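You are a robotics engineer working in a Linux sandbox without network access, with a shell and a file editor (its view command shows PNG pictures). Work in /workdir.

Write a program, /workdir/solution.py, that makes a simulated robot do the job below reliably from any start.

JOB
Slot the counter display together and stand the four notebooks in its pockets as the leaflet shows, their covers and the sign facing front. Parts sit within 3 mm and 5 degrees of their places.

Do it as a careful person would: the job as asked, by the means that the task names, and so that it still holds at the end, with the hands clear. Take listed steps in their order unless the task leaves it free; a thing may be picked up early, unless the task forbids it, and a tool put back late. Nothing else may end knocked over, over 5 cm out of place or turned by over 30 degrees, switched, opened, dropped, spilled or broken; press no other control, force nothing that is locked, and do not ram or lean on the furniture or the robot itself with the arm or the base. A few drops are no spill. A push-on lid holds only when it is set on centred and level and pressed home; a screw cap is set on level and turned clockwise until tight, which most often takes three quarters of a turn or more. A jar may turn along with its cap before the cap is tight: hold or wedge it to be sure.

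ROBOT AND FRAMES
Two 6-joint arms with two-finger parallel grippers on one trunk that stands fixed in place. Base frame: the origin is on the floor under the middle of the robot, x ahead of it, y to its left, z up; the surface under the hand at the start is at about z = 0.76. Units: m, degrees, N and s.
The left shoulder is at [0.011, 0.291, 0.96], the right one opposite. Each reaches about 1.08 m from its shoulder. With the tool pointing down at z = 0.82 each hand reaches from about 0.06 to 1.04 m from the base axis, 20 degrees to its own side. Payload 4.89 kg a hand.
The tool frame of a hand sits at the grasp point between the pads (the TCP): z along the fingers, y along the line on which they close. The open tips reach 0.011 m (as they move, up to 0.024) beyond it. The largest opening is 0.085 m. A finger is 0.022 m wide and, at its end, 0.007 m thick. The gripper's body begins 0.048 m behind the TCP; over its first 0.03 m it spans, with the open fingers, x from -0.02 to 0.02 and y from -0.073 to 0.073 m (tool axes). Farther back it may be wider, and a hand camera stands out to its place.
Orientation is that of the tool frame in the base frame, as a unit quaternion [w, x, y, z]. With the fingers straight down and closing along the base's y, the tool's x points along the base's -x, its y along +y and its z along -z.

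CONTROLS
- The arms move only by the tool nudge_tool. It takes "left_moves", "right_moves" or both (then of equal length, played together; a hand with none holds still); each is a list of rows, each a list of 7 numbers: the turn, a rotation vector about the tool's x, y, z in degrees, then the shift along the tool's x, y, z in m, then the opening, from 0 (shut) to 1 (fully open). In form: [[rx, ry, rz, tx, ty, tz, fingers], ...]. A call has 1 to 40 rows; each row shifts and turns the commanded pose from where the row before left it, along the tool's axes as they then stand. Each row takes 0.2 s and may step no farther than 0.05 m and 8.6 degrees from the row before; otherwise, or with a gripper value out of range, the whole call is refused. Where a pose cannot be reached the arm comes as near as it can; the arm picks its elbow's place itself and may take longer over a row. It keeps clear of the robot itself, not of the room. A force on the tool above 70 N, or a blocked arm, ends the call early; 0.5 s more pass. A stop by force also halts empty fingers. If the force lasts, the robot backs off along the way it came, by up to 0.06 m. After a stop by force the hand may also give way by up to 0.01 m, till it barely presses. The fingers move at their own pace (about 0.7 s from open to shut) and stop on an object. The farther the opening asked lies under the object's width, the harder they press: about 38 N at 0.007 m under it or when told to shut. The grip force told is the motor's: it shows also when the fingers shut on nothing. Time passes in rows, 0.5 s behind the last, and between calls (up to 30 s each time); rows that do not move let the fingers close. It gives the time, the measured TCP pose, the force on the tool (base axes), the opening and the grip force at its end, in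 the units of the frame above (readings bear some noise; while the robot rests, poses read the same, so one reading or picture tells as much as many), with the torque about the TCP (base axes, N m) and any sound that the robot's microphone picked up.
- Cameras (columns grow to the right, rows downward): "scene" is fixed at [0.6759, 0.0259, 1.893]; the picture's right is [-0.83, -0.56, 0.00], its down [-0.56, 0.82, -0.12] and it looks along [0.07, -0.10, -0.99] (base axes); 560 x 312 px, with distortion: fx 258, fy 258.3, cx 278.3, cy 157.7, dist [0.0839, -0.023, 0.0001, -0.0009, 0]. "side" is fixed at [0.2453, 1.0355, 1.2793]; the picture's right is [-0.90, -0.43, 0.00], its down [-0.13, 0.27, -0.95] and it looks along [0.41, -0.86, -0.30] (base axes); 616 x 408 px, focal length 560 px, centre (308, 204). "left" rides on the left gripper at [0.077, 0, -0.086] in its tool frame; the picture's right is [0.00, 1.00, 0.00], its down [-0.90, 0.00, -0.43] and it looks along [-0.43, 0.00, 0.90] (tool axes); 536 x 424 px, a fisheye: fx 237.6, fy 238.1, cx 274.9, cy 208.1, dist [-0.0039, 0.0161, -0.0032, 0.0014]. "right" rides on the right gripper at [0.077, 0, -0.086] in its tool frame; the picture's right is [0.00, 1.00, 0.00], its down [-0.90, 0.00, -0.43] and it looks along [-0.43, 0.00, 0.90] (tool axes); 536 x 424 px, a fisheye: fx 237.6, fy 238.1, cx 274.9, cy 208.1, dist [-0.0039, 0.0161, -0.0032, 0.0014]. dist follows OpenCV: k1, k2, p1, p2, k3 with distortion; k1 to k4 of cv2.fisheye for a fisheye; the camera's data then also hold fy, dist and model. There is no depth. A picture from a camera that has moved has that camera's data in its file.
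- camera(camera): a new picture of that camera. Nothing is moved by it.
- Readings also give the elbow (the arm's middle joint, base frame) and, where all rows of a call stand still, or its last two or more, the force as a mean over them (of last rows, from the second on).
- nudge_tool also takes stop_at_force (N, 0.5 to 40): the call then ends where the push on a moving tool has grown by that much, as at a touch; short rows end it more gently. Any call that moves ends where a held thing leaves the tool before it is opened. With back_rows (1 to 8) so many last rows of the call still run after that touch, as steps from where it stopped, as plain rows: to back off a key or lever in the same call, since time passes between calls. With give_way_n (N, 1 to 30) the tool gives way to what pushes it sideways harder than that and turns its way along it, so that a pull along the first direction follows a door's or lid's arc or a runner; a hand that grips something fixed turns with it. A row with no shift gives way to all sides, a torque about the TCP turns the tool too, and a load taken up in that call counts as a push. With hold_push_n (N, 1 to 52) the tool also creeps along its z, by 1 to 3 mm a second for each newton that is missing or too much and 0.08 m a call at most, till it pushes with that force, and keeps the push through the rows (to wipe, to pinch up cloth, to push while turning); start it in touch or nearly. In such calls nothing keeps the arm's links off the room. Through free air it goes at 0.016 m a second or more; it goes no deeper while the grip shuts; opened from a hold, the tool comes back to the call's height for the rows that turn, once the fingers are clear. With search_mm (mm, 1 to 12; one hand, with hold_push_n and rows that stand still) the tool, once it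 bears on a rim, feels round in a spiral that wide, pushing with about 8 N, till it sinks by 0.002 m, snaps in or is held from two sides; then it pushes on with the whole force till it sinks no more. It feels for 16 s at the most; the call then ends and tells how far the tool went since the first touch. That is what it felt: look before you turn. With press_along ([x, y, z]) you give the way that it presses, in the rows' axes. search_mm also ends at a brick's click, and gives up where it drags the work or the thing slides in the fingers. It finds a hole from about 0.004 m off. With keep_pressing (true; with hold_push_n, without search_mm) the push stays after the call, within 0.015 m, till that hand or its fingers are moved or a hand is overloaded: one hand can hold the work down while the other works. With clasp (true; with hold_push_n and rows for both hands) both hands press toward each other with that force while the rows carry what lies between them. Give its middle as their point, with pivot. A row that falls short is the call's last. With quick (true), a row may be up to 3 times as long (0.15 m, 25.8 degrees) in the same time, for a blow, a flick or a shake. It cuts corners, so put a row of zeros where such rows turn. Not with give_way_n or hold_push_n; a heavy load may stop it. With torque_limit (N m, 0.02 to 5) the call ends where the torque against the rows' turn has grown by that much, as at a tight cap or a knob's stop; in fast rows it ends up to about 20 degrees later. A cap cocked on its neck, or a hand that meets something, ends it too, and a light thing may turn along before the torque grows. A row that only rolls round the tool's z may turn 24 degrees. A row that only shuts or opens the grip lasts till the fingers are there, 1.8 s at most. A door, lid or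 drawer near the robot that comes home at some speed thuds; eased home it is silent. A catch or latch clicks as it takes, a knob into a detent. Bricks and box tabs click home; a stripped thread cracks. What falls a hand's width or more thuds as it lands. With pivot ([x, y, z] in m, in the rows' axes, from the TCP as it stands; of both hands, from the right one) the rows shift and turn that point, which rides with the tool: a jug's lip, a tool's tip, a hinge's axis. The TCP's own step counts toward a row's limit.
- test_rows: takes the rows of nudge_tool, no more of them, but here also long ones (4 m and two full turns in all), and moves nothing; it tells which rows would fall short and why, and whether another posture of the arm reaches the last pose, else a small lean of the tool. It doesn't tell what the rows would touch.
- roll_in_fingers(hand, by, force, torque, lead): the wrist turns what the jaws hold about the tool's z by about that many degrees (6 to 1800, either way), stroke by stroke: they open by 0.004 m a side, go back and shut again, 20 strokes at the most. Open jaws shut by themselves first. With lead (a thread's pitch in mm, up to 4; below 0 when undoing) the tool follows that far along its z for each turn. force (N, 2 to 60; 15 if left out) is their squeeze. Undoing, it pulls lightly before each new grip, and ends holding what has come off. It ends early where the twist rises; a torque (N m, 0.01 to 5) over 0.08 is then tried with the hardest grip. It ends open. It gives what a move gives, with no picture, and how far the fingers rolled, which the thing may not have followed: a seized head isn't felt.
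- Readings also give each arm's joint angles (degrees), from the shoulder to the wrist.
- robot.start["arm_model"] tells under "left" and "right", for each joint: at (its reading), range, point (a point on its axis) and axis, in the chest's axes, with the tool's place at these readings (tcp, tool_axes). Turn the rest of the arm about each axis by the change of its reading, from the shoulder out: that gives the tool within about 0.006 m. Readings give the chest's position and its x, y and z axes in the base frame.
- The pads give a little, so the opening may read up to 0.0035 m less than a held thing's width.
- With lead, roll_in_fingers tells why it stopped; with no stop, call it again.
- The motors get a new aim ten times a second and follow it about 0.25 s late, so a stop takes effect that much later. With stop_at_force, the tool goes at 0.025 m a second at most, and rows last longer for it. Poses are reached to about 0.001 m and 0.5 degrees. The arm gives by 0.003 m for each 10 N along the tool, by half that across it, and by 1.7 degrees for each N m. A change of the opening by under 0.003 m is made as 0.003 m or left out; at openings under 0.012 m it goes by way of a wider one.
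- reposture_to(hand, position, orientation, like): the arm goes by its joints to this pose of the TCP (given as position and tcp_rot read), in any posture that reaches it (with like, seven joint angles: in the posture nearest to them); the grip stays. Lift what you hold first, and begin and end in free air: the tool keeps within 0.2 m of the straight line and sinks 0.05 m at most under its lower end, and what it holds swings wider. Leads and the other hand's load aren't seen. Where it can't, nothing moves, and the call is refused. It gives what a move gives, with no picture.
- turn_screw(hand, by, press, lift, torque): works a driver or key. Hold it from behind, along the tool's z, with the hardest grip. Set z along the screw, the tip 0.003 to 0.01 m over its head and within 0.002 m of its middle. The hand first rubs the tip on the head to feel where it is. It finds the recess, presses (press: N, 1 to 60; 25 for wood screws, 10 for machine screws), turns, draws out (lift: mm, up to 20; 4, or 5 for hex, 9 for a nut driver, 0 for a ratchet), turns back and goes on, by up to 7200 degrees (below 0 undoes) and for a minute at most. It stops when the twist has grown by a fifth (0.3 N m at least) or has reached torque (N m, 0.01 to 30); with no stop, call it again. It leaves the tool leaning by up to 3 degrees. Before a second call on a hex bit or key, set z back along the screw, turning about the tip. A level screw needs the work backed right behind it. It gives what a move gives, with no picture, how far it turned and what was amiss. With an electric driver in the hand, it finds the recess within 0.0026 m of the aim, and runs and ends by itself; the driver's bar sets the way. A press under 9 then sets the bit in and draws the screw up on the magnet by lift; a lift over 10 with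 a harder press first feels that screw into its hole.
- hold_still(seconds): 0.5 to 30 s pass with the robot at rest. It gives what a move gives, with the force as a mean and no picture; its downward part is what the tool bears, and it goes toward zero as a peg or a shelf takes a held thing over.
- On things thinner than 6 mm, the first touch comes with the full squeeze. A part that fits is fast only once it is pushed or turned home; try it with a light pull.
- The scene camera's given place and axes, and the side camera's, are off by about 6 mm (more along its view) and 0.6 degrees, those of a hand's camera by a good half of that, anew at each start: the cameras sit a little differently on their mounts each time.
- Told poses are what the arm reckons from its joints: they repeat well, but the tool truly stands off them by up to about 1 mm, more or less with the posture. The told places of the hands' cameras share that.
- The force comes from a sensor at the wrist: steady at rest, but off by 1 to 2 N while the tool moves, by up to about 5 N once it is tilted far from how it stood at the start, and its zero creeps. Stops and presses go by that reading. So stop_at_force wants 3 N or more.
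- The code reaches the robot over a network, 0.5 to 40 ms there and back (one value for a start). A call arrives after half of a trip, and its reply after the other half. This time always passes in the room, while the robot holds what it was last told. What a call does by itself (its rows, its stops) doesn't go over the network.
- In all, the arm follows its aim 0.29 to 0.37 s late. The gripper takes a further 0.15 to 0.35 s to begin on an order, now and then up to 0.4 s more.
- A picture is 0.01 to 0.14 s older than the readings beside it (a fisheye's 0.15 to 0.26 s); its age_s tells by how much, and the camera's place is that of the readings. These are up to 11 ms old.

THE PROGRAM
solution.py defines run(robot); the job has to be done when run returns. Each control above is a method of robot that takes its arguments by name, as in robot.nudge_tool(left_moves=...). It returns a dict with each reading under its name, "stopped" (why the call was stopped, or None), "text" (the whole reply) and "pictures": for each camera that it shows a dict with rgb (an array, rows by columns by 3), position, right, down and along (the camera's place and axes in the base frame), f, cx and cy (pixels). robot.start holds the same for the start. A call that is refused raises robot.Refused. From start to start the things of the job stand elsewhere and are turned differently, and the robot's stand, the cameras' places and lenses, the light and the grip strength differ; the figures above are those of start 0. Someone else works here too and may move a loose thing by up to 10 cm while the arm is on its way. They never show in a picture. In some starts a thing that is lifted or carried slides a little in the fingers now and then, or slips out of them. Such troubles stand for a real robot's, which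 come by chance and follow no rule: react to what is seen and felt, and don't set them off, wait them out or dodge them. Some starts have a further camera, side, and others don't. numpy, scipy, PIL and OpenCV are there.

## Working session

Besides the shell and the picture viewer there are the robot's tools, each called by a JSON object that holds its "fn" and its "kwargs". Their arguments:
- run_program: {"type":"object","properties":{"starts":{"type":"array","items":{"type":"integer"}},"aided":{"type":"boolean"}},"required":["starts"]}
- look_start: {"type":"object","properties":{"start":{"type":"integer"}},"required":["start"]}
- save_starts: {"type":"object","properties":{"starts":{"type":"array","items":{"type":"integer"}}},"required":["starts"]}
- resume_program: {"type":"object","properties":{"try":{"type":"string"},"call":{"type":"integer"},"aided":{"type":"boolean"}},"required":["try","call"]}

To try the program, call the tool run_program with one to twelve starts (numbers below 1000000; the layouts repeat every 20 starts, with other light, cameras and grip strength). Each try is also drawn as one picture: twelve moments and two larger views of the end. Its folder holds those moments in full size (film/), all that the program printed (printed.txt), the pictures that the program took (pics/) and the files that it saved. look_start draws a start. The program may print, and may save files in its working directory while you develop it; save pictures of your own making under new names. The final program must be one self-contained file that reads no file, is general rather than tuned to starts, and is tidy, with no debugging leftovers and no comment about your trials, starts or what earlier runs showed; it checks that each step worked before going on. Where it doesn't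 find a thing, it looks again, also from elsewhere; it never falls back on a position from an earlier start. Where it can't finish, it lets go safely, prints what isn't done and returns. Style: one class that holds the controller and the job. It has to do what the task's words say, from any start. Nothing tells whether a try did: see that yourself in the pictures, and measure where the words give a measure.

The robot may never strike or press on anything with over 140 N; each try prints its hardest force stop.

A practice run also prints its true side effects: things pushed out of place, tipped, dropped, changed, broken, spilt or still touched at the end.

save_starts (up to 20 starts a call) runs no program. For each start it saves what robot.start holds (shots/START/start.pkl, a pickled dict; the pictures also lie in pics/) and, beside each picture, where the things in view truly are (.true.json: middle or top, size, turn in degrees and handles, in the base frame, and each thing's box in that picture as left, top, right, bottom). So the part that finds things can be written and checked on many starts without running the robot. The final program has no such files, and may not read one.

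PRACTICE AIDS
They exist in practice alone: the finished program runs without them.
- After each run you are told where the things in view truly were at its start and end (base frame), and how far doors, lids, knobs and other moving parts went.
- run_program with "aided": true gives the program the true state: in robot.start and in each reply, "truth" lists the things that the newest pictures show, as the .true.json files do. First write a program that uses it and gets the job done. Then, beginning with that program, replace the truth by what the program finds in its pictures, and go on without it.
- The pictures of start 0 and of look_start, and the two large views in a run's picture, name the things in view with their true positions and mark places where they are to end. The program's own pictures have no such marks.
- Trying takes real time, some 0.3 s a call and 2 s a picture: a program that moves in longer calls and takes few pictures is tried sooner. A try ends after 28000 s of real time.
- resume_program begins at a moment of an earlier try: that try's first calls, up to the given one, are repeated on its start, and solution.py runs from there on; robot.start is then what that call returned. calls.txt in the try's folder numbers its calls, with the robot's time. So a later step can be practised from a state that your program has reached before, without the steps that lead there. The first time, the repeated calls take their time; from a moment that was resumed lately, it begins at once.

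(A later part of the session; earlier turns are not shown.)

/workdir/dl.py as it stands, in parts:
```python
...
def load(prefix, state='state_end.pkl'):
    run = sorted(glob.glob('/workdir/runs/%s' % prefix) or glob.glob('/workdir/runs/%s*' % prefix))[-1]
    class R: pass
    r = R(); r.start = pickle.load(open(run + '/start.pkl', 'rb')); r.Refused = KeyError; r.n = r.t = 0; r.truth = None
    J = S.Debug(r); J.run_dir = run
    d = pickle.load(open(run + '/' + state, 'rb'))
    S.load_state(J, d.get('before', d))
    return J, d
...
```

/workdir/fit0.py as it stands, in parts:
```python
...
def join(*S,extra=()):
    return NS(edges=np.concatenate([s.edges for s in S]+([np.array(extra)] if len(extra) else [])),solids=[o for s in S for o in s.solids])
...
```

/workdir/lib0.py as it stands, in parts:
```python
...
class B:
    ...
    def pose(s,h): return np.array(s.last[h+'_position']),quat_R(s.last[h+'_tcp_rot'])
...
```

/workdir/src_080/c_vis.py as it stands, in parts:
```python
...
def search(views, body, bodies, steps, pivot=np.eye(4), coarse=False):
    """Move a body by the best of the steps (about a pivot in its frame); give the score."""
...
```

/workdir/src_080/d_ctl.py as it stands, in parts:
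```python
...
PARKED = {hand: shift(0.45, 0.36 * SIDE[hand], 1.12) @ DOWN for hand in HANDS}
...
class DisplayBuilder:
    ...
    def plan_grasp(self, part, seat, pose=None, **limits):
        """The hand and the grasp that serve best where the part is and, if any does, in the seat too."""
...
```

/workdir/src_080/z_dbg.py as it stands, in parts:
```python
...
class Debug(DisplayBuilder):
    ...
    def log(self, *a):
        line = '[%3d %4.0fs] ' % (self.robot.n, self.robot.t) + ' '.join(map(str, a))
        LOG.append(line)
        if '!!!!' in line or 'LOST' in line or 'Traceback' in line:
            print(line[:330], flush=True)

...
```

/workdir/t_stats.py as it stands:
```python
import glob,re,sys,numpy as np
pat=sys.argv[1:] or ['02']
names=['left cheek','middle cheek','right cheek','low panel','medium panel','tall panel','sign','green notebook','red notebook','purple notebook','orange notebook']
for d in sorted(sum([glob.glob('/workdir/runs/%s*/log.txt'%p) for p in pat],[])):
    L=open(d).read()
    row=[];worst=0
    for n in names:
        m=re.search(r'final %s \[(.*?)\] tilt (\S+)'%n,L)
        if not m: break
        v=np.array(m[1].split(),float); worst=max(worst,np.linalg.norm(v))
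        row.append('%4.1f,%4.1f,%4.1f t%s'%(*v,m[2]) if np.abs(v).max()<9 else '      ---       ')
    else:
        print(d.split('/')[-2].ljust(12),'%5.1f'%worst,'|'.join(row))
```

```bash
cd /workdir && for r in runs/081_*; do echo == $r; grep -hE "!!!|###" $r/log.txt | grep -v "get_past True" | cut -c1-200; done; python3 t_stats.py 081 2>&1 | cut -c1-22
```

```text
== runs/081_start304
[210  532s] !!! set_right medium panel [-0.2  2.7  0.3]
[361  969s] ### NUDGED purple notebook [0.796, 0.018, 0.883] 2 -> [0.794, 0.018, 0.883] 0 ['right'] room 60 22
== runs/081_start305
== runs/081_start306
[ 43  111s] !!! FAIL RuntimeError('the left cheek left the fingers')
[ 55  187s] !!! hunt left cheek True lead 23 at [769.09 135.17 781.39] normal [-0.  0.  1.] up [-0.27 -0.96  0.  ] sup 0.81 vs truth [ 1.09 -0.83 -0.61] yaw 7.1 tilt 90 case 16
[ 65  231s] !!! hand_over from left
[242  678s] !!! set_right medium panel [-0.8  1.8 -0.6]
== runs/081_start307
== runs/081_start308
[169  417s] !!! set_right low panel [-0.3 -0.5  0.7]
[173  421s] !!! set_right low panel [-0.7 -2.2  2.8]
[177  424s] !!! set_right low panel [-0.8 -0.9  1.5]
[220  561s] !!! set_right medium panel [-0.2 -2.2  2.1]
[224  565s] !!! set_right medium panel [ 0.1 -3.6  3.3]
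[228  569s] !!! set_right medium panel [ 0.3 -2.8  2. ]
[343  891s] ### NUDGED green notebook [0.824, 0.07, 0.853] 2 -> [0.826, 0.07, 0.853] 0 ['right'] room 120 21
== runs/081_start309
[200  497s] !!! set_right medium panel [ 0.   3.  -1.7]
== runs/081_start310
[112  281s] !!! FAIL RuntimeError('the right cheek left the fingers')
[122  352s] !!! hunt right cheek True lead 126 at [ 852.13 -208.03  803.17] normal [-0.26  0.97  0.01] up [0.97 0.26 0.01] sup 0.67 vs truth [ 1.13 -1.03 -2.83] yaw -43.8 tilt 90 case 31
[133  400s] !!! hunt right cheek True lead 1 at [ 851.42 -208.13  804.15] normal [-0.25  0.97  0.  ] up [ 0.97  0.25 -0.  ] sup 0.65 vs truth [ 0.42 -1.13 -1.85] yaw -3.0 tilt 90 case 35
[144  469s] !!! hand_over from right
[248  752s] !!! set_right medium panel [-1.1  2.9  0. ]
[252  757s] !!! set_right medium panel [0.  1.  0.2]
[396 1161s] !!! FAIL RuntimeError('the purple notebook left the fingers')
[405 1234s] !!! hunt purple notebook True lead 156 at [ 777.64 -285.03  798.46] normal [-0.02  0.12  0.99] up [-0.19 -0.97  0.11] sup 0.74 vs truth [ 0.64 -2.03 -2.54] yaw 0.0 tilt 83 case 82
[416 1284s] !!! hunt purple notebook True lead 1 at [ 777.46 -284.35  798.78] normal [-0.01  0.13  0.99] up [-0.19 -0.97  0.12] sup 0.78 vs truth [ 0.46 -1.35 -2.22] yaw -0.0 tilt 83 case 85
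[416 1284s] !!! drag right [ 768.55 -353.45  835.29] [ 0.  0. -1.] [0. 1. 0.] [-259.  110.    0.] 0.004
[440 1417s] !!! hunt purple notebook True lead 217 at [ 719.28 -256.45  795.57] normal [-0.    0.09  1.  ] up [-0.19 -0.98  0.09] sup 0.84 vs truth [ 2.28 -1.45 -2.43] yaw 0.1 tilt 84 case 88
[455 1472s] !!! hunt purple notebook True lead 2 at [ 717.52 -255.87  796.06] normal [-0.   0.1  1. ] up [-0.19 -0.98  0.1 ] sup 0.81 vs truth [ 0.52 -0.87 -1.94] yaw -0.0 tilt 84 case 92
[455 1472s] !!! drag right [ 700.08 -318.5   829.94] [ 0.  0. -1.] [0. 1. 0.] [-199.   90.    0.] 0.004
[477 1594s] !!! hunt purple notebook True lead 220 at [ 719.55 -256.46  795.22] normal [-0.    0.09  1.  ] up [-0.19 -0.98  0.09] sup 0.80 vs truth [ 2.55 -2.46 -2.78] yaw 0.2 tilt 84 case 95
[489 1645s] !!! hunt purple notebook True lead 2 at [ 717.73 -255.91  796.04] normal [0.  0.1 1. ] up [-0.19 -0.98  0.1 ] sup 0.81 vs truth [ 0.73 -1.91 -1.96] yaw -0.1 tilt 84 case 99
[489 1645s] !!! drag right [ 695.38 -317.57  829.85] [ 0.  0. -1.] [0. 1. 0.] [-199.   90.    0.] 0.004
[510 1770s] !!! hunt purple notebook True lead 220 at [ 719.33 -256.49  795.67] normal [-0.    0.09  1.  ] up [-0.19 -0.98  0.09] sup 0.83 vs truth [ 2.33 -2.49 -2.33] yaw 0.2 tilt 84 case 102
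[522 1819s] !!! hunt purple notebook True lead 2 at [ 717.86 -255.9   796.12] normal [-0.   0.1  1. ] up [-0.19 -0.98  0.1 ] sup 0.77 vs truth [ 0.86 -1.9  -1.88] yaw -0.0 tilt 84 case 106
[522 1819s] !!! drag right [ 700.44 -318.54  829.97] [ 0.  0. -1.] [0. 1. 0.] [-199.   90.    0.] 0.004
[545 1948s] !!! hunt purple notebook True lead 220 at [ 719.52 -256.64  795.05] normal [-0.01  0.09  1.  ] up [-0.18 -0.98  0.08] sup 0.79 vs truth [ 2.52 -2.64 -2.95] yaw 0.6 tilt 84 case 109
[559 2002s] !!! hunt purple notebook True lead 2 at [ 717.6  -255.87  795.89] normal [-0.   0.1  1. ] up [-0.19 -0.98  0.09] sup 0.78 vs truth [ 0.6  -1.87 -2.11] yaw 0.0 tilt 84 case 113
[559 2002s] !!! drag right [ 700.23 -318.54  829.64] [ 0.  0. -1.] [0. 1. 0.] [-199.   90.    0.] 0.004
[568 2069s] !!! FAIL LookupError('the purple notebook cannot be taken up')
[579 2125s] !!! hunt purple notebook True lead 220 at [ 719.53 -256.49  795.36] normal [-0.    0.09  1.  ] up [-0.19 -0.98  0.09] sup 0.83 vs truth [ 2.53 -2.49 -2.64] yaw 0.2 tilt 84 case 116
[590 2173s] !!! hunt purple notebook True lead 2 at [ 717.75 -255.79  796.25] normal [-0.   0.1  1. ] up [-0.19 -0.98  0.1 ] sup 0.80 vs truth [ 0.75 -1.79 -1.75] yaw 0.0 tilt 84 case 120
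[590 2173s] !!! drag right [ 700.39 -318.45  830.07] [ 0.  0. -1.] [0. 1. 0.] [-199.   80.    0.] 0.004
[614 2304s] !!! hunt purple notebook True lead 216 at [ 719.64 -256.32  794.9 ] normal [-0.    0.09  1.  ] up [-0.19 -0.98  0.09] sup 0.82 vs truth [ 2.64 -2.32 -3.1 ] yaw 0.1 tilt 84 case 123
[625 2354s] !!! hunt purple notebook True lead 2 at [ 717.57 -255.98  795.84] normal [-0.    0.09  1.  ] up [-0.19 -0.98  0.09] sup 0.79 vs truth [ 0.57 -1.98 -2.16] yaw 0.0 tilt 84 case 127
[625 2354s] !!! drag right [ 700.18 -318.65  829.52] [ 0.  0. -1.] [0. 1. 0.] [-199.   90.    0.] 0.004
[646 2480s] !!! hunt purple notebook True lead 221 at [ 719.84 -256.09  795.07] normal [0.  0.1 1. ] up [-0.19 -0.98  0.1 ] sup 0.83 vs truth [ 2.84 -2.09 -2.93] yaw -0.1 tilt 84 case 130
[662 2539s] !!! hunt purple notebook True lead 2 at [ 717.8  -255.84  796.08] normal [-0.   0.1  1. ] up [-0.19 -0.98  0.09] sup 0.76 vs truth [ 0.8  -1.84 -1.92] yaw 0.0 tilt 84 case 134
[662 2539s] !!! drag right [ 680.04 -319.67  829.86] [ 0.  0. -1.] [0. 1. 0.] [-199.   90.    0.] 0.004
[684 2668s] !!! hunt purple notebook True lead 208 at [ 711.9  -242.95  812.09] normal [ 0.4  -0.15  0.9 ] up [-0.92 -0.12  0.38] sup 0.49 vs truth [-5.1  11.05 14.09] yaw 13.9 tilt 84 case 137
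[697 2721s] !!! hunt purple notebook True lead 14 at [ 717.97 -255.86  795.78] normal [-0.    0.09  1.  ] up [-0.19 -0.98  0.09] sup 0.82 vs truth [ 0.97 -1.86 -2.22] yaw 0.1 tilt 84 case 141
[697 2721s] !!! drag right [ 695.85 -317.64  829.37] [ 0.  0. -1.] [0. 1. 0.] [-199.   90.    0.] 0.004
[717 2845s] !!! hunt purple notebook True lead 223 at [ 721.83 -257.3   793.73] normal [ 0.36 -0.08  0.93] up [-0.93  0.06  0.36] sup 0.53 vs truth [ 4.83 -3.3  -4.27] yaw 6.2 tilt 84 case 144
[727 2892s] !!! hunt purple notebook True lead 4 at [ 717.75 -255.69  796.56] normal [0.  0.1 1. ] up [-0.19 -0.98  0.1 ] sup 0.80 vs truth [ 0.75 -1.69 -1.44] yaw 0.0 tilt 84 case 149
[727 2892s] !!! drag right [ 690.66 -316.46  830.24] [ 0.  0. -1.] [0. 1. 0.] [-139.   90.    0.] 0.004
[737 2962s] !!! FAIL LookupError('the purple notebook cannot be taken up')
[749 3020s] !!! hunt purple notebook True lead 168 at [ 720.04 -256.49  794.41] normal [-0.    0.09  1.  ] up [-0.19 -0.98  0.08] sup 0.83 vs truth [ 3.04 -2.49 -3.59] yaw 0.3 tilt 84 case 154
[763 3076s] !!! hunt purple notebook True lead 2 at [ 717.96 -255.55  795.59] normal [-0.    0.1   0.99] up [-0.19 -0.98  0.1 ] sup 0.78 vs truth [ 0.96 -1.55 -2.41] yaw -0.0 tilt 84 case 158
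[763 3076s] !!! drag right [ 777.89 -287.62  814.81] [ 0.  0. -1.] [0. 1. 0.] [-139.   90.    0.] -0.001
[789 3211s] !!! hunt purple notebook True lead 89 at [ 633.2  -235.9   774.04] normal [-0.21 -0.07  0.98] up [ 0.03 -1.   -0.06] sup 0.70 vs truth [ 1.2  -1.9  -2.96] yaw 0.3 tilt 93 case 162
[789 3211s] !!! drag left [ 674.25 -184.95  814.03] [ 0.  0. -1.] [0.71 0.71 0.  ] [-69.  70.   0.] 0.004
[813 3368s] !!! hunt purple notebook True lead 94 at [ 628.93 -233.6   762.66] normal [-0. -0.  1.] up [ 0.08 -1.   -0.  ] sup 0.62 vs truth [-0.07 -1.6  -1.34] yaw -0.4 tilt 90 case 165
[813 3368s] !!! tip_up left along [ 0.08 -1.    0.  ] cost 0.87 final True stop z [ 0.  0. -1.] y [1.   0.08 0.  ] push z [-0.01  0.07 -1.  ] y [0.65 0.76 0.05]
[863 3539s] !!! drag right [795.56 -31.23 979.79] [ 0.  0. -1.] [0. 1. 0.] [-4.76  0.04  0.  ] 0.002
[873 3589s] ### NUDGED purple notebook [0.796, -0.033, 0.883] 2 -> [0.794, -0.033, 0.883] 0 ['right'] room 300 1
[874 3594s] ### NUDGED purple notebook [0.794, -0.033, 0.883] 0 -> [0.796, -0.033, 0.883] 2 ['right'] room 300 2
[875 3596s] !!! straightened purple notebook [-0.19  0.44  0.34] [-1.76 -0.24 -0.04] vs truth [-1.83  1.56 -0.38] yaw -0.5 tilt 1
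[883 3617s] !!! drag right [794.4  -32.8  980.56] [ 0.  0. -1.] [0. 1. 0.] [-4.47 -0.05  0.  ] 0.002
[889 3659s] ### NUDGED purple notebook [0.796, -0.033, 0.883] 2 -> [0.793, -0.033, 0.883] 0 ['right'] room 300 -0
[890 3664s] ### NUDGED purple notebook [0.793, -0.033, 0.883] 0 -> [0.796, -0.033, 0.883] 2 ['right'] room 300 2
[891 3667s] !!! straightened purple notebook [0.2  0.02 0.54] [-1.67  0.22  0.8 ] vs truth [-3.84  0.55  0.38] yaw 0.6 tilt 2
[934 3788s] ### NUDGED purple notebook [0.796, -0.033, 0.883] 2 -> [0.794, -0.033, 0.883] 0 ['left'] room 298 300
[934 3788s] ### NUDGED orange notebook [0.793, 0.071, 0.883] 0 -> [0.788, 0.071, 0.883] 5 ['left'] room 227 300
[934 3788s] !!! FAIL RuntimeError('the sign left the fingers')
[945 3892s] !!! hunt sign True lead 62 at [728.45 211.27 910.07] normal [0.81 0.57 0.13] up [ 0.14 -0.41  0.9 ] sup 0.64 vs truth [ 0.45 -0.73  0.07] yaw 0.3 tilt 26 case 191
[1003 4098s] !!! drag left [784.71  68.94 979.53] [ 0.  0. -1.] [0. 1. 0.] [9.36 0.01 0.  ] 0.002
[1010 4141s] ### NUDGED orange notebook [0.788, 0.071, 0.883] 5 -> [0.794, 0.071, 0.883] 1 ['left'] room -1 300
[1012 4148s] !!! straightened orange notebook [0.71 0.37 0.04] [ 3.8  -0.04  0.22] vs truth [ 0.4  -1.98 -0.53] yaw 0.1 tilt 4
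[1020 4170s] !!! drag left [797.91  68.71 979.4 ] [ 0.  0. -1.] [0. 1. 0.] [-4.32  0.02  0.  ] 0.002
[1029 4220s] !!! straightened orange notebook [0.79 0.33 0.07] [-1.61  0.03  0.14] vs truth [-0.25 -2.26 -0.79] yaw -0.2 tilt 1
== runs/081_start311
[167  402s] !!! set_right low panel [-1.1 -1.   1.6]
[209  531s] !!! set_right medium panel [-1.4  2.1  1.6]
[213  536s] !!! set_right medium panel [-1.6  1.   0.2]
081_start304   2.3  0.
081_start305   1.1  0.
081_start306   2.0  0.
081_start307   1.5  0.
081_start308   1.6  0.
081_start309   2.0  1.
081_start310   4.3  1.
081_start311   2.0  0.
```

```bash
cd /workdir && grep -n "POCKETS\|BASE_TOP =\|CHEEK_SLOTS =\|PANEL_HEIGHTS =" src/a_geo.py; sed -n '/^def base_shape/,/^def leaflet_shape/p' src/a_geo.py; grep -n -B2 -A12 "^POCKETS" src/a_geo.py; cat lg.sh; W=210 bash lg.sh 081_start310 840 900; python3 t_stats.py 081
```

```text
212:BASE_TOP = 20
217:CHEEK_SLOTS = {"low panel": (-32, 20), "medium panel": (-16, 28), "tall panel": (0, 36),
219:PANEL_HEIGHTS = {"low panel": 55, "medium panel": 80, "tall panel": 105, "sign": 225}
221:POCKETS = {"green": (-24.25, -51.5, BASE_TOP), "red": (-24.25, 51.5, BASE_TOP),
def base_shape():
    shape = joined(box((-60, 60), (-125, 125), (0, BASE_TOP), "blue"),
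                   box((-11.8, -4.2), (14.5, 88.5), (BASE_TOP, RISER_TOP), "wood"),
                   box((-11.8, -4.2), (-88.5, -14.5), (BASE_TOP, RISER_TOP), "wood"))
    slots = []
    for y in CHEEK_PLACES:
        corners = MM * np.array([(-25.3, y - HALF_SLOT, BASE_TOP), (25.3, y - HALF_SLOT, BASE_TOP),
                                 (25.3, y + HALF_SLOT, BASE_TOP), (-25.3, y + HALF_SLOT, BASE_TOP)])
        for a, b in zip(corners, np.roll(corners, -1, 0)):
            slots += edge_samples(a, b, UP, UP)
    shape.edges = np.concatenate([shape.edges[shape.edges[:, 0, 2] > 5 * MM], slots])
    return shape


def cheek_shape():
    def top(x):
        return min(96, 50 + 0.762 * (x + 46))

    outline = [(-46, TAB), (-25, TAB), (-25, 4), (-22.5, 0), (22.5, 0), (25, 4), (25, TAB),
               (46, TAB), (46, 92), (44, 96)]
    for x, depth in reversed(CHEEK_SLOTS.values()):
        back, front = x + HALF_SLOT, x - HALF_SLOT
        outline += [(back + 2, top(back)), (back, top(back) - 4), (back, TAB + depth),
                    (front, TAB + depth), (front, top(front) - 4), (front - 2, top(front))]
    return prism(outline + [(-44, 50), (-46, 46)], -2, 2, "wood")


def panel_shape(name):
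    height, depth = PANEL_HEIGHTS[name], CHEEK_SLOTS[name][1]
    outline = [(-118, 4), (-116, 0)]
    for x in sorted(CHEEK_PLACES):
        left, right = x - HALF_SLOT, x + HALF_SLOT
        outline += [(left - 2, 0), (left, 4), (left, depth), (right, depth), (right, 4),
                    (right + 2, 0)]
    outline += [(116, 0), (118, 4), (118, height - 6), (112, height), (-112, height),
                (-118, height - 6)]
    shape = prism(outline, -2, 2, "blue" if name == "sign" else "white")
    shape.prints = [mark((-90, 10), -2, [198], 22)] if name == "sign" else []
    return shape


def notebook_shape(colour):
    """A notebook; on the left its covers end within the spiral."""
    shape = box((-47, 47), (-3.5, 3.5), (0, 146), colour, "white")
    spine = [edge_samples((-41.5 * MM, 3.5 * MM * side, 0), (-41.5 * MM, 3.5 * MM * side, 0.146),
                          (0, side, 0), (0, side, 0)) for side in (-1, 1)]
    shape.edges = np.concatenate([shape.edges[shape.edges[:, 0, 0] > -38 * MM], *spine])
    shape.colours[shape.skin[:, 0, 0] < -38 * MM] = "any"
    shape.prints = [mark((-32, 30), -3.5, (-0.002, 0.45, 105), 10), mark((-32, 30), 3.5, (0.002, -0.45, 41), 10),
                    mark((3, 37), -3.5, [16], 10), mark((6, 36), -3.5, [133], 8), mark((-22, 4), 3.5, [121], 16)]
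    return shape


def leaflet_shape():
219-PANEL_HEIGHTS = {"low panel": 55, "medium panel": 80, "tall panel": 105, "sign": 225}
220-# A little ahead of its pocket's middle a notebook has no room to stay leaning.
221:POCKETS = {"green": (-24.25, -51.5, BASE_TOP), "red": (-24.25, 51.5, BASE_TOP),
222-           "purple": (-8.25, -51.5, RISER_TOP), "orange": (-8.25, 51.5, RISER_TOP)}
223-RACK_FLOOR = 8
224-
225-
226-def base_shape():
227-    shape = joined(box((-60, 60), (-125, 125), (0, BASE_TOP), "blue"),
228-                   box((-11.8, -4.2), (14.5, 88.5), (BASE_TOP, RISER_TOP), "wood"),
229-                   box((-11.8, -4.2), (-88.5, -14.5), (BASE_TOP, RISER_TOP), "wood"))
230-    slots = []
231-    for y in CHEEK_PLACES:
232-        corners = MM * np.array([(-25.3, y - HALF_SLOT, BASE_TOP), (25.3, y - HALF_SLOT, BASE_TOP),
233-                                 (25.3, y + HALF_SLOT, BASE_TOP), (-25.3, y + HALF_SLOT, BASE_TOP)])
#!/bin/bash
# lg.sh RUN FROM TO [pattern]: log lines between two calls
awk -v a=$2 -v b=$3 '{n=substr($0,2,4)+0} n>=a && n<=b' /workdir/runs/$1/log.txt | grep -E "${4:-.}" | sed -E 's/ +/ /g; s/\[ /[/g; s/ \]/]/g' | cut -c1-${W:-230}
[842 3488s] draw_out True dF [-0.1 -0.2 -1.3]
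[847 3505s] hold purple notebook vs seat [-3.52 1.68 118.54] [-0.15 0.25 -0.17] | in hand [-2.93 0.37 0.67] [-0.1 -0.02 -0.1] | holder [-1.18 0.04 1.48] [0.03 0.03 -0.] sup 0.72 0.64 case 167
[850 3508s] hold purple notebook vs seat [-0.91 -1.67 75.87] [0.09 0.46 0.14] | in hand [-1.38 -0.63 -1.4] [0.23 0.2 0.13] | holder [0.46 0.8 -0.02] [-0. 0.01 -0.18] sup 0.66 0.63 case 168
[853 3511s] hold purple notebook vs seat [0.02 0.61 77.89] [0.06 0.08 0.14] | in hand [-0.29 0.01 0.05] [-0.02 0.12 -0.] | holder [-0.16 -0.3 0.12] [-0.01 -0.01 0.] sup 0.67 0.64 case 169
[854 3514s] lower 4 vs seat [0.33 0.74 65.69] [0.06 0.08 0.14] dF [0. -0.3 -0.4]
[855 3521s] lower 4 vs seat [0.29 0.96 -0.93] [0.11 -0.03 0.24] dF [0. -0.3 1.8]
[859 3526s] seated purple notebook False [0.56 1.35 -0.15] [-1.28 0.04 0.36] sup 0.58 vs truth [-0.29 -0.34 -0.91] yaw 0.0 tilt 1 case 170
[863 3539s] locate base True agree [0.9 0.71] sup [0.58 0.69 0.56 0.34 0.71 0.78 0.44 0.49 0.47 0.78] moved [-1. 0.67 0.11] [-0.06 -0.08 -0.07] vs truth [-1.08 -0.39 -0.55] yaw -0.4 tilt 0 case 171
[863 3539s] seated purple notebook True [-0.19 0.44 0.34] [-1.76 -0.24 -0.04] sup 0.78 vs truth [-1.83 1.56 -0.38] yaw -0.5 tilt 1 case 172
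[863 3539s] !!! drag right [795.56 -31.23 979.79] [0. 0. -1.] [0. 1. 0.] [-4.76 0.04 0.] 0.002
[872 3581s] touch_down right [0.44 0.53 1.11] [0.3 -1.1 -0.1]
[873 3589s] ### NUDGED purple notebook [0.796, -0.033, 0.883] 2 -> [0.794, -0.033, 0.883] 0 ['right'] room 300 1
[874 3594s] ### NUDGED purple notebook [0.794, -0.033, 0.883] 0 -> [0.796, -0.033, 0.883] 2 ['right'] room 300 2
[875 3596s] !!! straightened purple notebook [-0.19 0.44 0.34] [-1.76 -0.24 -0.04] vs truth [-1.83 1.56 -0.38] yaw -0.5 tilt 1
[876 3602s] send right 23 {} err [-1.5 -2.2 1.2] [-0.11 -0.11 -0.34] F [0.6 -0.8 -0.3] gap 0.0 []
[881 3613s] locate base True agree [0.9 0.69] sup [0.58 0.71 0.51 0.41 0.72 0.78 0.4 0.5 0.48 0.75] moved [0.1 0.05 0.02] [0.02 0. 0.06] vs truth [-0.97 -0.34 -0.63] yaw -0.4 tilt 0 case 173
[881 3613s] seated purple notebook False [-0.19 0.42 0.28] [-1.91 -0.19 -0.13] sup 0.74 vs truth [-2.5 1.47 -0.52] yaw -0.5 tilt 2 case 174
[883 3617s] locate base True agree [0.86 0.66] sup [0.64 0.73 0.52 0.36 0.6 0.79 0.42 0.35 0.54 0.68] moved [-0.5 -0.05 0.08] [-0.02 -0.01 0.22] vs truth [-1.47 -0.38 -0.61] yaw -0.2 tilt 0 case 175
[883 3617s] seated purple notebook True [0.2 0.02 0.54] [-1.67 0.22 0.8] sup 0.65 vs truth [-3.84 0.55 0.38] yaw 0.6 tilt 2 case 176
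[883 3617s] !!! drag right [794.4 -32.8 980.56] [0. 0. -1.] [0. 1. 0.] [-4.47 -0.05 0.] 0.002
[888 3651s] touch_down right [0.2 0.5 0.34] [0.5 -1. 0.7]
[889 3659s] ### NUDGED purple notebook [0.796, -0.033, 0.883] 2 -> [0.793, -0.033, 0.883] 0 ['right'] room 300 -0
[890 3664s] ### NUDGED purple notebook [0.793, -0.033, 0.883] 0 -> [0.796, -0.033, 0.883] 2 ['right'] room 300 2
[891 3667s] !!! straightened purple notebook [0.2 0.02 0.54] [-1.67 0.22 0.8] vs truth [-3.84 0.55 0.38] yaw 0.6 tilt 2
[895 3679s] locate base True agree [0.85 0.72] sup [0.62 0.84 0.49 0.54 0.73 0.79 0.58 0.59 0.41 0.73] moved [0.77 0.17 -0.41] [0.04 0.07 -0.17] vs truth [-0.92 -0.25 -0.5] yaw -0.4 tilt 0 case 177
[895 3679s] seated purple notebook False [-0.1 0.99 -0.02] [-1.9 0.49 1.01] sup 0.73 vs truth [-1.83 0.65 -0.72] yaw 0.6 tilt 2 case 178
[897 3683s] locate base True agree [0.86 0.67] sup [0.63 0.74 0.52 0.33 0.62 0.81 0.44 0.38 0.58 0.69] moved [-0.63 -0.35 0.13] [-0.01 -0.05 0.24] vs truth [-1.56 -0.58 -0.46] yaw -0.2 tilt 0 case 179
[897 3683s] seated purple notebook True [0.08 -0.06 0.56] [-1.55 0.28 0.73] sup 0.65 vs truth [-4.13 0.39 0.58] yaw 0.6 tilt 2 case 180
[897 3683s] === MOVE orange notebook to base right x 0 z 0 lean -30 flip 0 cost 0.62
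[900 3695s] locate notebook rack True agree [0.92 0.72] sup [0.8 0.75] moved [-0.11 -0.67 2.97] [-0.12 -0.02 -0.19] vs truth [0.63 -1.94 0.69] yaw 0.2 tilt 0 case 181
081_start304   2.3  0.0,-1.0, 0.0 t1| 0.0,-1.0, 0.0 t1| 0.0,-1.0, 0.0 t1| 0.0, 0.0, 0.5 t2| 0.0,-1.0,-0.0 t1| 0.0,-1.0, 0.5 t1|-0.0,-1.0, 0.5 t0| 1.2, 0.5, 0.0 t0| 1.2,-0.5, 0.0 t0| 2.2,-0.5, 0.0 t0| 0.2, 0.5, 0.0 t0
081_start305   1.1  0.0,-1.0, 0.0 t1| 0.0,-1.0, 0.0 t1| 0.0,-1.0, 0.0 t1| 0.0, 0.0, 0.5 t2| 0.0, 0.0,-0.0 t1| 0.0, 0.0, 0.5 t1|-0.0,-1.0, 0.5 t0| 0.2,-0.5, 0.0 t0| 0.2,-0.5, 0.0 t0| 0.2, 0.5, 0.0 t0|-0.8,-0.5, 0.0 t0
081_start306   2.0  0.0,-1.0, 0.0 t1| 0.0,-1.0, 0.0 t1| 0.0,-1.0, 0.0 t1| 0.0,-1.0, 0.5 t2| 0.0,-1.0,-0.0 t1| 0.0,-1.0, 0.5 t1| 1.0,-1.0, 0.5 t0| 0.2,-1.5, 0.0 t0| 1.2,-1.5, 0.0 t0| 1.2,-0.5, 0.0 t0| 1.2,-1.5, 0.0 t0
081_start307   1.5  0.0,-1.0, 0.0 t1| 0.0,-1.0, 0.0 t1| 0.0,-1.0, 0.0 t1| 0.0,-1.0, 0.5 t2| 0.0,-1.0,-0.0 t0| 0.0,-1.0, 0.5 t1| 0.0,-1.0, 0.5 t0| 0.2,-0.5, 0.0 t0| 1.2,-0.5, 0.0 t0| 0.2,-1.5, 0.0 t0| 0.2,-0.5, 0.0 t0
081_start308   1.6  0.2,-1.0, 0.0 t1| 0.0,-1.0, 0.0 t1|-0.2,-1.0, 0.0 t1|-0.0,-0.6, 0.5 t1|-0.0,-1.3,-0.0 t1| 0.0,-1.0, 0.5 t1| 0.0,-1.5, 0.5 t0| 0.1, 0.1, 0.0 t0| 0.3,-0.9, 0.0 t0| 0.1,-0.7, 0.0 t0| 0.3,-0.6, 0.0 t0
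081_start309   2.0  1.0,-1.0, 0.0 t1| 1.0,-1.0, 0.0 t1| 1.0,-1.0, 0.0 t1| 0.0,-1.0, 0.5 t2| 1.0,-1.0,-0.0 t1| 1.0,-1.0, 0.5 t1| 0.0,-1.0, 0.5 t0| 0.2,-0.5, 0.0 t0| 1.2,-1.5, 0.0 t0| 1.2,-0.5, 0.0 t0| 0.2,-1.5, 0.0 t0
081_start310   4.3  1.0,-1.0, 0.0 t1| 0.0, 0.0, 0.0 t1| 0.0, 0.0, 0.0 t1| 0.0, 0.0, 0.5 t1| 1.0, 0.0,-0.0 t1| 1.0, 0.0, 0.5 t1| 1.0, 0.0, 0.5 t0|-0.8,-0.5, 0.0 t0| 0.2,-0.5, 0.0 t0| 2.2,-1.5, 0.0 t0| 4.2,-0.5, 0.0 t1
081_start311   2.0  0.0,-2.0, 0.0 t1| 0.0,-1.0, 0.0 t1| 0.0,-1.0, 0.0 t1| 0.0,-1.0, 0.5 t2| 0.0,-1.0,-0.0 t1| 1.0,-1.0, 0.5 t0| 0.0,-1.0, 0.5 t0| 1.2, 0.5, 0.0 t0| 1.2,-1.5, 0.0 t0| 1.2,-1.5, 0.0 t0| 0.2,-1.5, 0.0 t0
```

View /workdir/runs/081_start310/film.png

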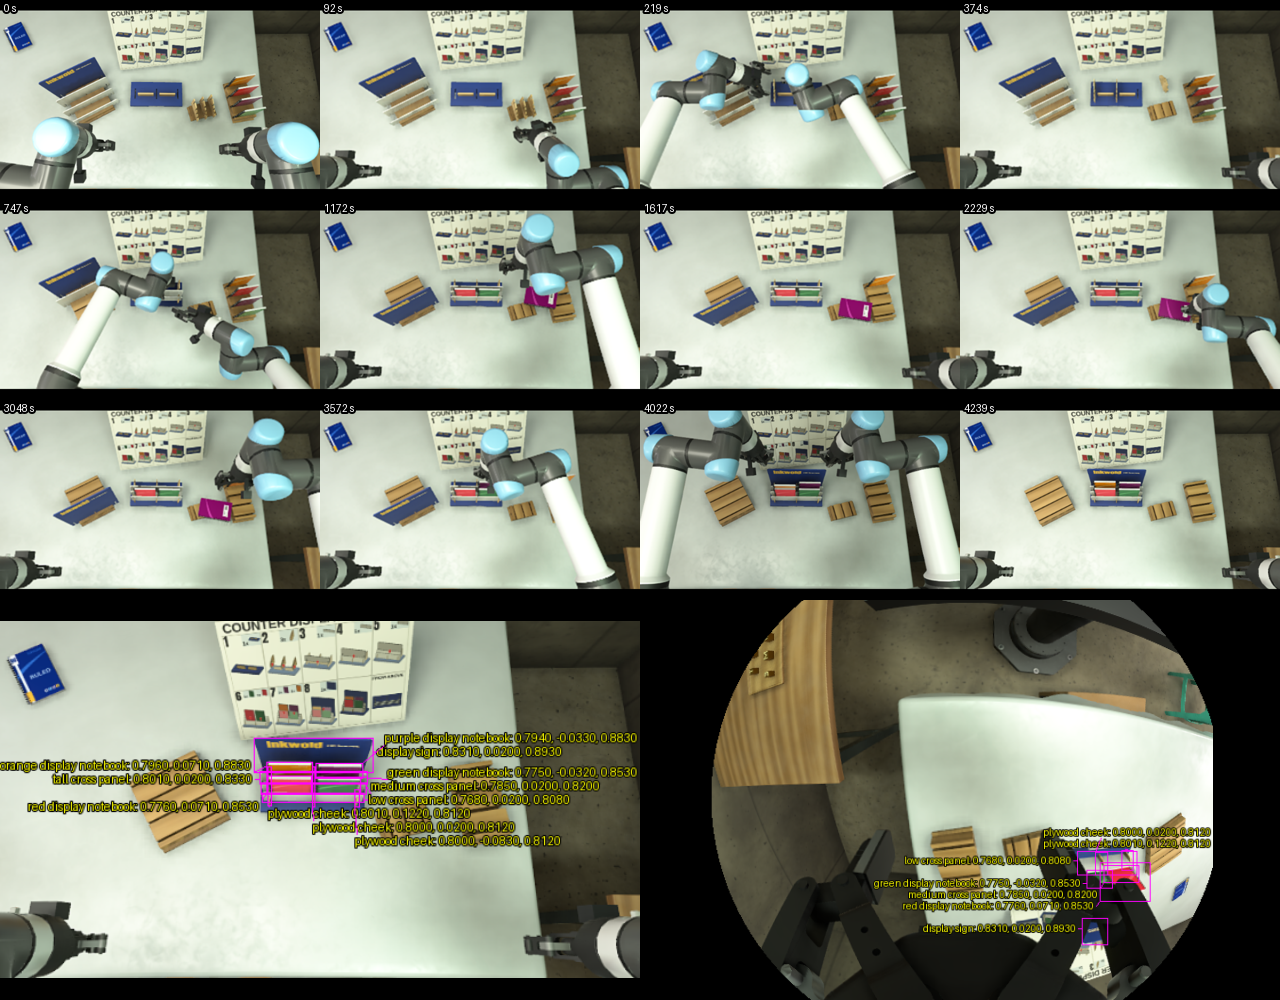

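```bash
cd /workdir && cat dl.py | head -60; sed -n '/^def face_grasps/,/^def edge_grasps/p' src/b_robot.py; grep -n "def seated" -A12 src/z_dbg.py; cat > t_lean.py <<'E'
import re,glob,sys,numpy as np
rows=[]
for f in sorted(glob.glob('runs/0[5-9]*/log.txt')):
    prev=''
    for l in open(f):
        m=re.search(r'seated (\w+) notebook (\w+) \[([^\]]*)\] \[([^\]]*)\] sup ([\d.]+) vs truth \[([^\]]*)\] yaw (\S+) tilt (\d+)',l)
        if m:
            t=np.array(m[3].split(),float); r=np.array(m[4].split(),float); e=np.array(m[6].split(),float)
            kind='rel' if 'lower' in prev or 'get_past' in prev or 'send' in prev else 'front'
            rows.append((f[5:17],m[1],m[2],kind,t,r,float(m[5]),e,int(m[8])))
        if 'NUDGED' not in l: prev=l
for kind in ('rel','front'):
  for grp in (('red','green'),('orange','purple')):
    for tilt in (0,1,2,3,4,5):
        R=[r for r in rows if r[3]==kind and r[1] in grp and r[8]==tilt and r[6]>0.5]
        if R:
            a=np.abs([r[5][0] for r in R]); e=np.array([r[7] for r in R])
            print(kind,grp[0],'tilt',tilt,len(R),'lean pct 5/50/90/97/100',np.percentile(a,[5,50,90,97,100]).round(2),'ex mean/sd %.2f %.2f'%(e[:,0].mean(),e[:,0].std()),'False',sum(r[2]=='False' for r in R))
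E
python3 t_lean.py
```

```text
import sys, pickle, glob, numpy as np, cv2, importlib.util
spec = importlib.util.spec_from_file_location('sol', '/workdir/solution.py'); S = importlib.util.module_from_spec(spec); spec.loader.exec_module(S)
def load(prefix, state='state_end.pkl'):
    run = sorted(glob.glob('/workdir/runs/%s' % prefix) or glob.glob('/workdir/runs/%s*' % prefix))[-1]
    class R: pass
    r = R(); r.start = pickle.load(open(run + '/start.pkl', 'rb')); r.Refused = KeyError; r.n = r.t = 0; r.truth = None
    J = S.Debug(r); J.run_dir = run
    d = pickle.load(open(run + '/' + state, 'rb'))
    S.load_state(J, d.get('before', d))
    return J, d
def view(J, index):
    d = pickle.load(open('%s/view_%03d.pkl' % (J.run_dir, index), 'rb'))
    lens = dict(d['lens'], rgb=cv2.imdecode(d['lens']['rgb'], 1))
    v = S.make_view(lens, J.mounts[d['hand']], d['balls']); v.truth = d['truth']; v.index = index
    return v
def face_grasps(shape):
    """Tool poses, in a plate's frame, that pinch its faces; those on the middle of its top cost least."""
    block = shape.solids[0]
    size = block.high - block.low
    step = 6 * MM if size[0] < 0.1 else 10 * MM
    spots = lattice(around(block.high[0] + step, step), block.high[2] + 8 * MM
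                    - np.arange(0, size[2] + 16 * MM, 4 * MM))
    pad = np.insert(lattice(middles(-0.011, 0.011, 4 * MM), middles(-0.0135, 0.024, 4 * MM)), 1, 0, 1)
    palm = np.array([(x, 0, -0.056) for x in around(0.04, 0.01)]
                    + [(x, 0, -0.068) for x in around(0.036, 0.012) + 0.084])
    poses, costs = [], []
    for lean, flip in lattice(np.arange(-180, 180, 15), (0, 180)):
        tools = np.tile(turn("y", lean) @ DOWN @ turn("z", flip), (len(spots), 1, 1))
        tools[:, [0, 2], 3] = spots
        share = np.mean(solid_distance(block, carry(tools, pad)) < 0, 1)
        free = solid_distance(block, carry(tools, palm)).min(1) > 5 * MM
        entry = solid_distance(block, carry(tools, np.array([[0, 0, -0.012]])))[:, 0] > -8 * MM
        cost = 3 * np.maximum(0, 0.65 - share) + 0.5 * (abs(lean) * DEG + np.abs(spots[:, 0]) / block.high[0])
        keep = free & entry & (share > 0.33)
        poses.append(tools[keep])
        costs.append(cost[keep])
    return Record(poses=np.concatenate(poses), costs=np.concatenate(costs), width=size[1],
                  opening=size[1] + FINGER_ROOM, sink=0.0)


def edge_grasps(shape):
213:    def seated(self, views, part):
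214-        s = dump_state(self)
215-        r = super().seated(views, part)
216-        self.case('seated', s, views=[v.index for v in views], body=part.name)
217-        self.log('seated', part.name, r, mmdeg(inverse(part.seat.on.pose @ part.seat.pose) @ part.pose), 'sup %.2f' % part.support, self.versus(part), 'case', self.ncase)
218-        return r
219-
220-    def finals(self, word):
221-        self.robot.camera(camera='scene')
222-        T = self.robot.truth or []
223-        T = T + [t for k, t in self.robot.known.items() if all(u['name'] != k for u in T)]
224-        B = [t for t in T if t['name'] == 'display base']
225-        for p in self.parts if B else []:
rel red tilt 0 88 lean pct 5/50/90/97/100 [0.01 0.18 0.84 1.98 3.58] ex mean/sd -0.06 1.05 False 3
rel orange tilt 0 89 lean pct 5/50/90/97/100 [0.02 0.18 0.58 0.79 1.12] ex mean/sd -0.03 0.72 False 0
rel orange tilt 1 2 lean pct 5/50/90/97/100 [1.28 1.33 1.37 1.38 1.38] ex mean/sd -0.55 0.27 False 1
rel orange tilt 2 2 lean pct 5/50/90/97/100 [1.17 1.66 2.11 2.19 2.22] ex mean/sd 0.81 0.22 False 0
rel orange tilt 3 1 lean pct 5/50/90/97/100 [3.24 3.24 3.24 3.24 3.24] ex mean/sd 0.22 0.00 False 1
front red tilt 0 97 lean pct 5/50/90/97/100 [0.03 0.22 0.45 0.55 0.94] ex mean/sd -0.46 0.92 False 0
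front red tilt 5 12 lean pct 5/50/90/97/100 [3.42 4.18 4.58 4.68 4.73] ex mean/sd -1.43 0.73 False 12
front orange tilt 0 90 lean pct 5/50/90/97/100 [0.05 0.31 0.73 0.96 1.34] ex mean/sd -0.63 0.82 False 1
front orange tilt 1 7 lean pct 5/50/90/97/100 [0.71 1.63 1.77 1.78 1.78] ex mean/sd -0.64 0.76 False 1
front orange tilt 2 4 lean pct 5/50/90/97/100 [1.57 1.78 1.91 1.91 1.91] ex mean/sd -3.08 0.95 False 2
front orange tilt 3 8 lean pct 5/50/90/97/100 [2.59 2.84 3.16 3.21 3.23] ex mean/sd -0.49 0.63 False 8
front orange tilt 4 4 lean pct 5/50/90/97/100 [3.38 3.68 3.83 3.84 3.84] ex mean/sd -0.24 0.40 False 4
front orange tilt 5 4 lean pct 5/50/90/97/100 [3.84 4.04 4.18 4.2  4.21] ex mean/sd -1.04 0.22 False 4
```

```bash
cd /workdir && cat > t_side.py <<'E'
from dl import *
import time
for run in sorted(glob.glob('runs/081_*')+glob.glob('runs/080_*')):
    J,d=load(run[5:])
    for h in S.HANDS: J.aim[h]=S.PARKED[h]
    out=[]
    for p in J.notebooks:
        t=time.time()
        plan=J.plan_grasp(p,p.home)
        if plan.hand:
            g=plan.grasp
            out.append('%s %s x %.0f z %.0f lean %.0f cost %.2f'%(p.name[:3],plan.hand,g[0,3]*1e3,g[2,3]*1e3,np.degrees(np.arctan2(g[0,2],-g[2,2])),plan.cost))
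        else: out.append(p.name[:3]+' none')
    print(run[5:],J.base.pose[:2,3].round(2),' | '.join(out))
E
python3 t_side.py; grep -n "FINGER_ROOM =" src/*.py; W=200 bash lg.sh 081_start310 996 1040 "seated|straight|NUDG|final"
```

```text
080_start130 [0.8  0.02] gre none | red none | pur none | ora none
080_start135 [0.75 0.02] gre none | red none | pur none | ora none
080_start136 [0.85 0.07] gre none | red none | pur none | ora none
080_start149 [ 0.75 -0.03] gre none | red none | pur none | ora none
080_start300 [ 0.85 -0.08] gre none | red none | pur none | ora none
080_start301 [ 0.75 -0.03] gre none | red none | pur none | ora none
080_start302 [ 0.8  -0.08] gre none | red none | pur none | ora none
080_start303 [0.75 0.02] gre none | red none | pur none | ora none
081_start304 [0.8  0.07] gre none | red none | pur none | ora none
081_start305 [ 0.8  -0.03] gre none | red none | pur none | ora none
081_start306 [0.75 0.02] gre none | red none | pur none | ora none
081_start307 [0.7  0.12] gre none | red none | pur none | ora none
081_start308 [0.85 0.12] gre none | red none | pur none | ora none
081_start309 [ 0.75 -0.03] gre none | red none | pur none | ora none
081_start310 [0.8  0.02] gre none | red none | pur none | ora none
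081_start311 [ 0.75 -0.03] gre none | red none | pur none | ora none
src/a_geo.py:25:FINGER_ROOM = 13 * MM
[999 4088s] seated green notebook True [0.09 -0.34 0.1] [0.36 0.24 0.18] sup 0.63 vs truth [1.76 -1.64 -0.36] yaw 0.1 tilt 0 case 197
[999 4088s] seated red notebook True [-0.49 -0.48 0.53] [0.45 0.22 1.69] sup 0.82 vs truth [0.75 -1.03 0.17] yaw 1.6 tilt 0 case 198
[999 4088s] seated purple notebook True [1.27 0.14 -0.06] [-0.61 0.1 0.28] sup 0.68 vs truth [0.5 -1.7 -0.56] yaw 0.2 tilt 0 case 199
[999 4088s] seated orange notebook False [0.01 -0.35 0.4] [3.84 0.26 1.34] sup 0.61 vs truth [-0.45 -1.7 -0.03] yaw 1.2 tilt 4 case 200
[1001 4092s] seated orange notebook False [0.49 -0.67 0.06] [3.35 0.03 -0.] sup 0.79 vs truth [-0.66 -2.03 -0.61] yaw -0.2 tilt 4 case 202
[1003 4098s] seated orange notebook False [0.48 -0.11 -0.09] [3.55 0. 0.31] sup 0.66 vs truth [-0.25 -1.72 -1.64] yaw 0.1 tilt 4 case 204
[1003 4098s] seated orange notebook False [0.71 0.37 0.04] [3.8 -0.04 0.22] sup 0.75 vs truth [0.4 -1.98 -0.53] yaw 0.1 tilt 4 case 205
[1010 4141s] ### NUDGED orange notebook [0.788, 0.071, 0.883] 5 -> [0.794, 0.071, 0.883] 1 ['left'] room -1 300
[1012 4148s] !!! straightened orange notebook [0.71 0.37 0.04] [3.8 -0.04 0.22] vs truth [0.4 -1.98 -0.53] yaw 0.1 tilt 4
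[1018 4165s] seated green notebook True [0.63 0.06 -0.25] [0.27 0.01 0.05] sup 0.77 vs truth [1.46 -1.77 -0.84] yaw -0.3 tilt 0 case 207
[1018 4165s] seated red notebook True [0.56 0.13 0.25] [0.35 -0.06 0.06] sup 0.82 vs truth [0.99 -1.62 -0.31] yaw -0.2 tilt 0 case 208
[1018 4165s] seated purple notebook False [2.17 -0.35 0.7] [-0.49 0.43 0.55] sup 0.69 vs truth [-0.93 -2.89 0.05] yaw 0.2 tilt 0 case 209
[1018 4165s] seated orange notebook False [-1.73 0.1 0.27] [-1.63 -0.41 -0.33] sup 0.67 vs truth [-0.46 0.93 -0.39] yaw -0.6 tilt 1 case 210
[1020 4170s] seated purple notebook True [0.07 -0.07 0.32] [-0.71 -0.3 -0.16] sup 0.73 vs truth [-0.41 -0.17 -0.48] yaw -0.5 tilt 0 case 212
[1020 4170s] seated orange notebook True [0.79 0.33 0.07] [-1.61 0.03 0.14] sup 0.78 vs truth [-0.25 -2.26 -0.79] yaw -0.2 tilt 1 case 213
[1029 4220s] !!! straightened orange notebook [0.79 0.33 0.07] [-1.61 0.03 0.14] vs truth [-0.25 -2.26 -0.79] yaw -0.2 tilt 1
[1032 4230s] seated green notebook True [0.19 0.05 0.03] [0.36 0.05 0.07] sup 0.65 vs truth [1.55 -1.26 -0.76] yaw -0.1 tilt 0 case 215
[1032 4230s] seated red notebook True [-0.16 -0.23 0.16] [0.22 0.23 0.79] sup 0.81 vs truth [0.81 -1.14 -0.62] yaw 0.6 tilt 0 case 216
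[1032 4230s] seated purple notebook True [1.19 0.53 -0.13] [-0.68 0.01 0.33] sup 0.72 vs truth [0.4 -1.25 -0.96] yaw 0.2 tilt 0 case 217
[1032 4230s] seated orange notebook True [0.38 0.38 0.05] [-1.73 0.17 0.63] sup 0.74 vs truth [-0.1 -1.64 -0.82] yaw 0.5 tilt 1 case 218
[1036 4239s] final left cheek [1. -1. 0.] tilt 1 [0.764, 0.86]
[1036 4239s] final middle cheek [0. 0. 0.] tilt 1 [0.764, 0.861]
[1036 4239s] final right cheek [0. 0. 0.] tilt 1 [0.764, 0.861]
[1036 4239s] final low panel [0. 0. 0.5] tilt 1 [0.78, 0.835]
[1036 4239s] final medium panel [1. 0. -0.] tilt 1 [0.78, 0.86]
[1036 4239s] final tall panel [1. 0. 0.5] tilt 1 [0.78, 0.885]
[1036 4239s] final green notebook [-0.75 -0.5 0.] tilt 0 [0.78, 0.926]
[1036 4239s] final red notebook [0.25 -0.5 0.] tilt 0 [0.78, 0.926]
[1036 4239s] final purple notebook [2.25 -1.5 0.] tilt 0 [0.81, 0.956]
[1036 4239s] final orange notebook [4.25 -0.5 0.] tilt 1 [0.81, 0.956]
[1036 4239s] final sign [1. 0. 0.5] tilt 0 [0.78, 1.005]
```

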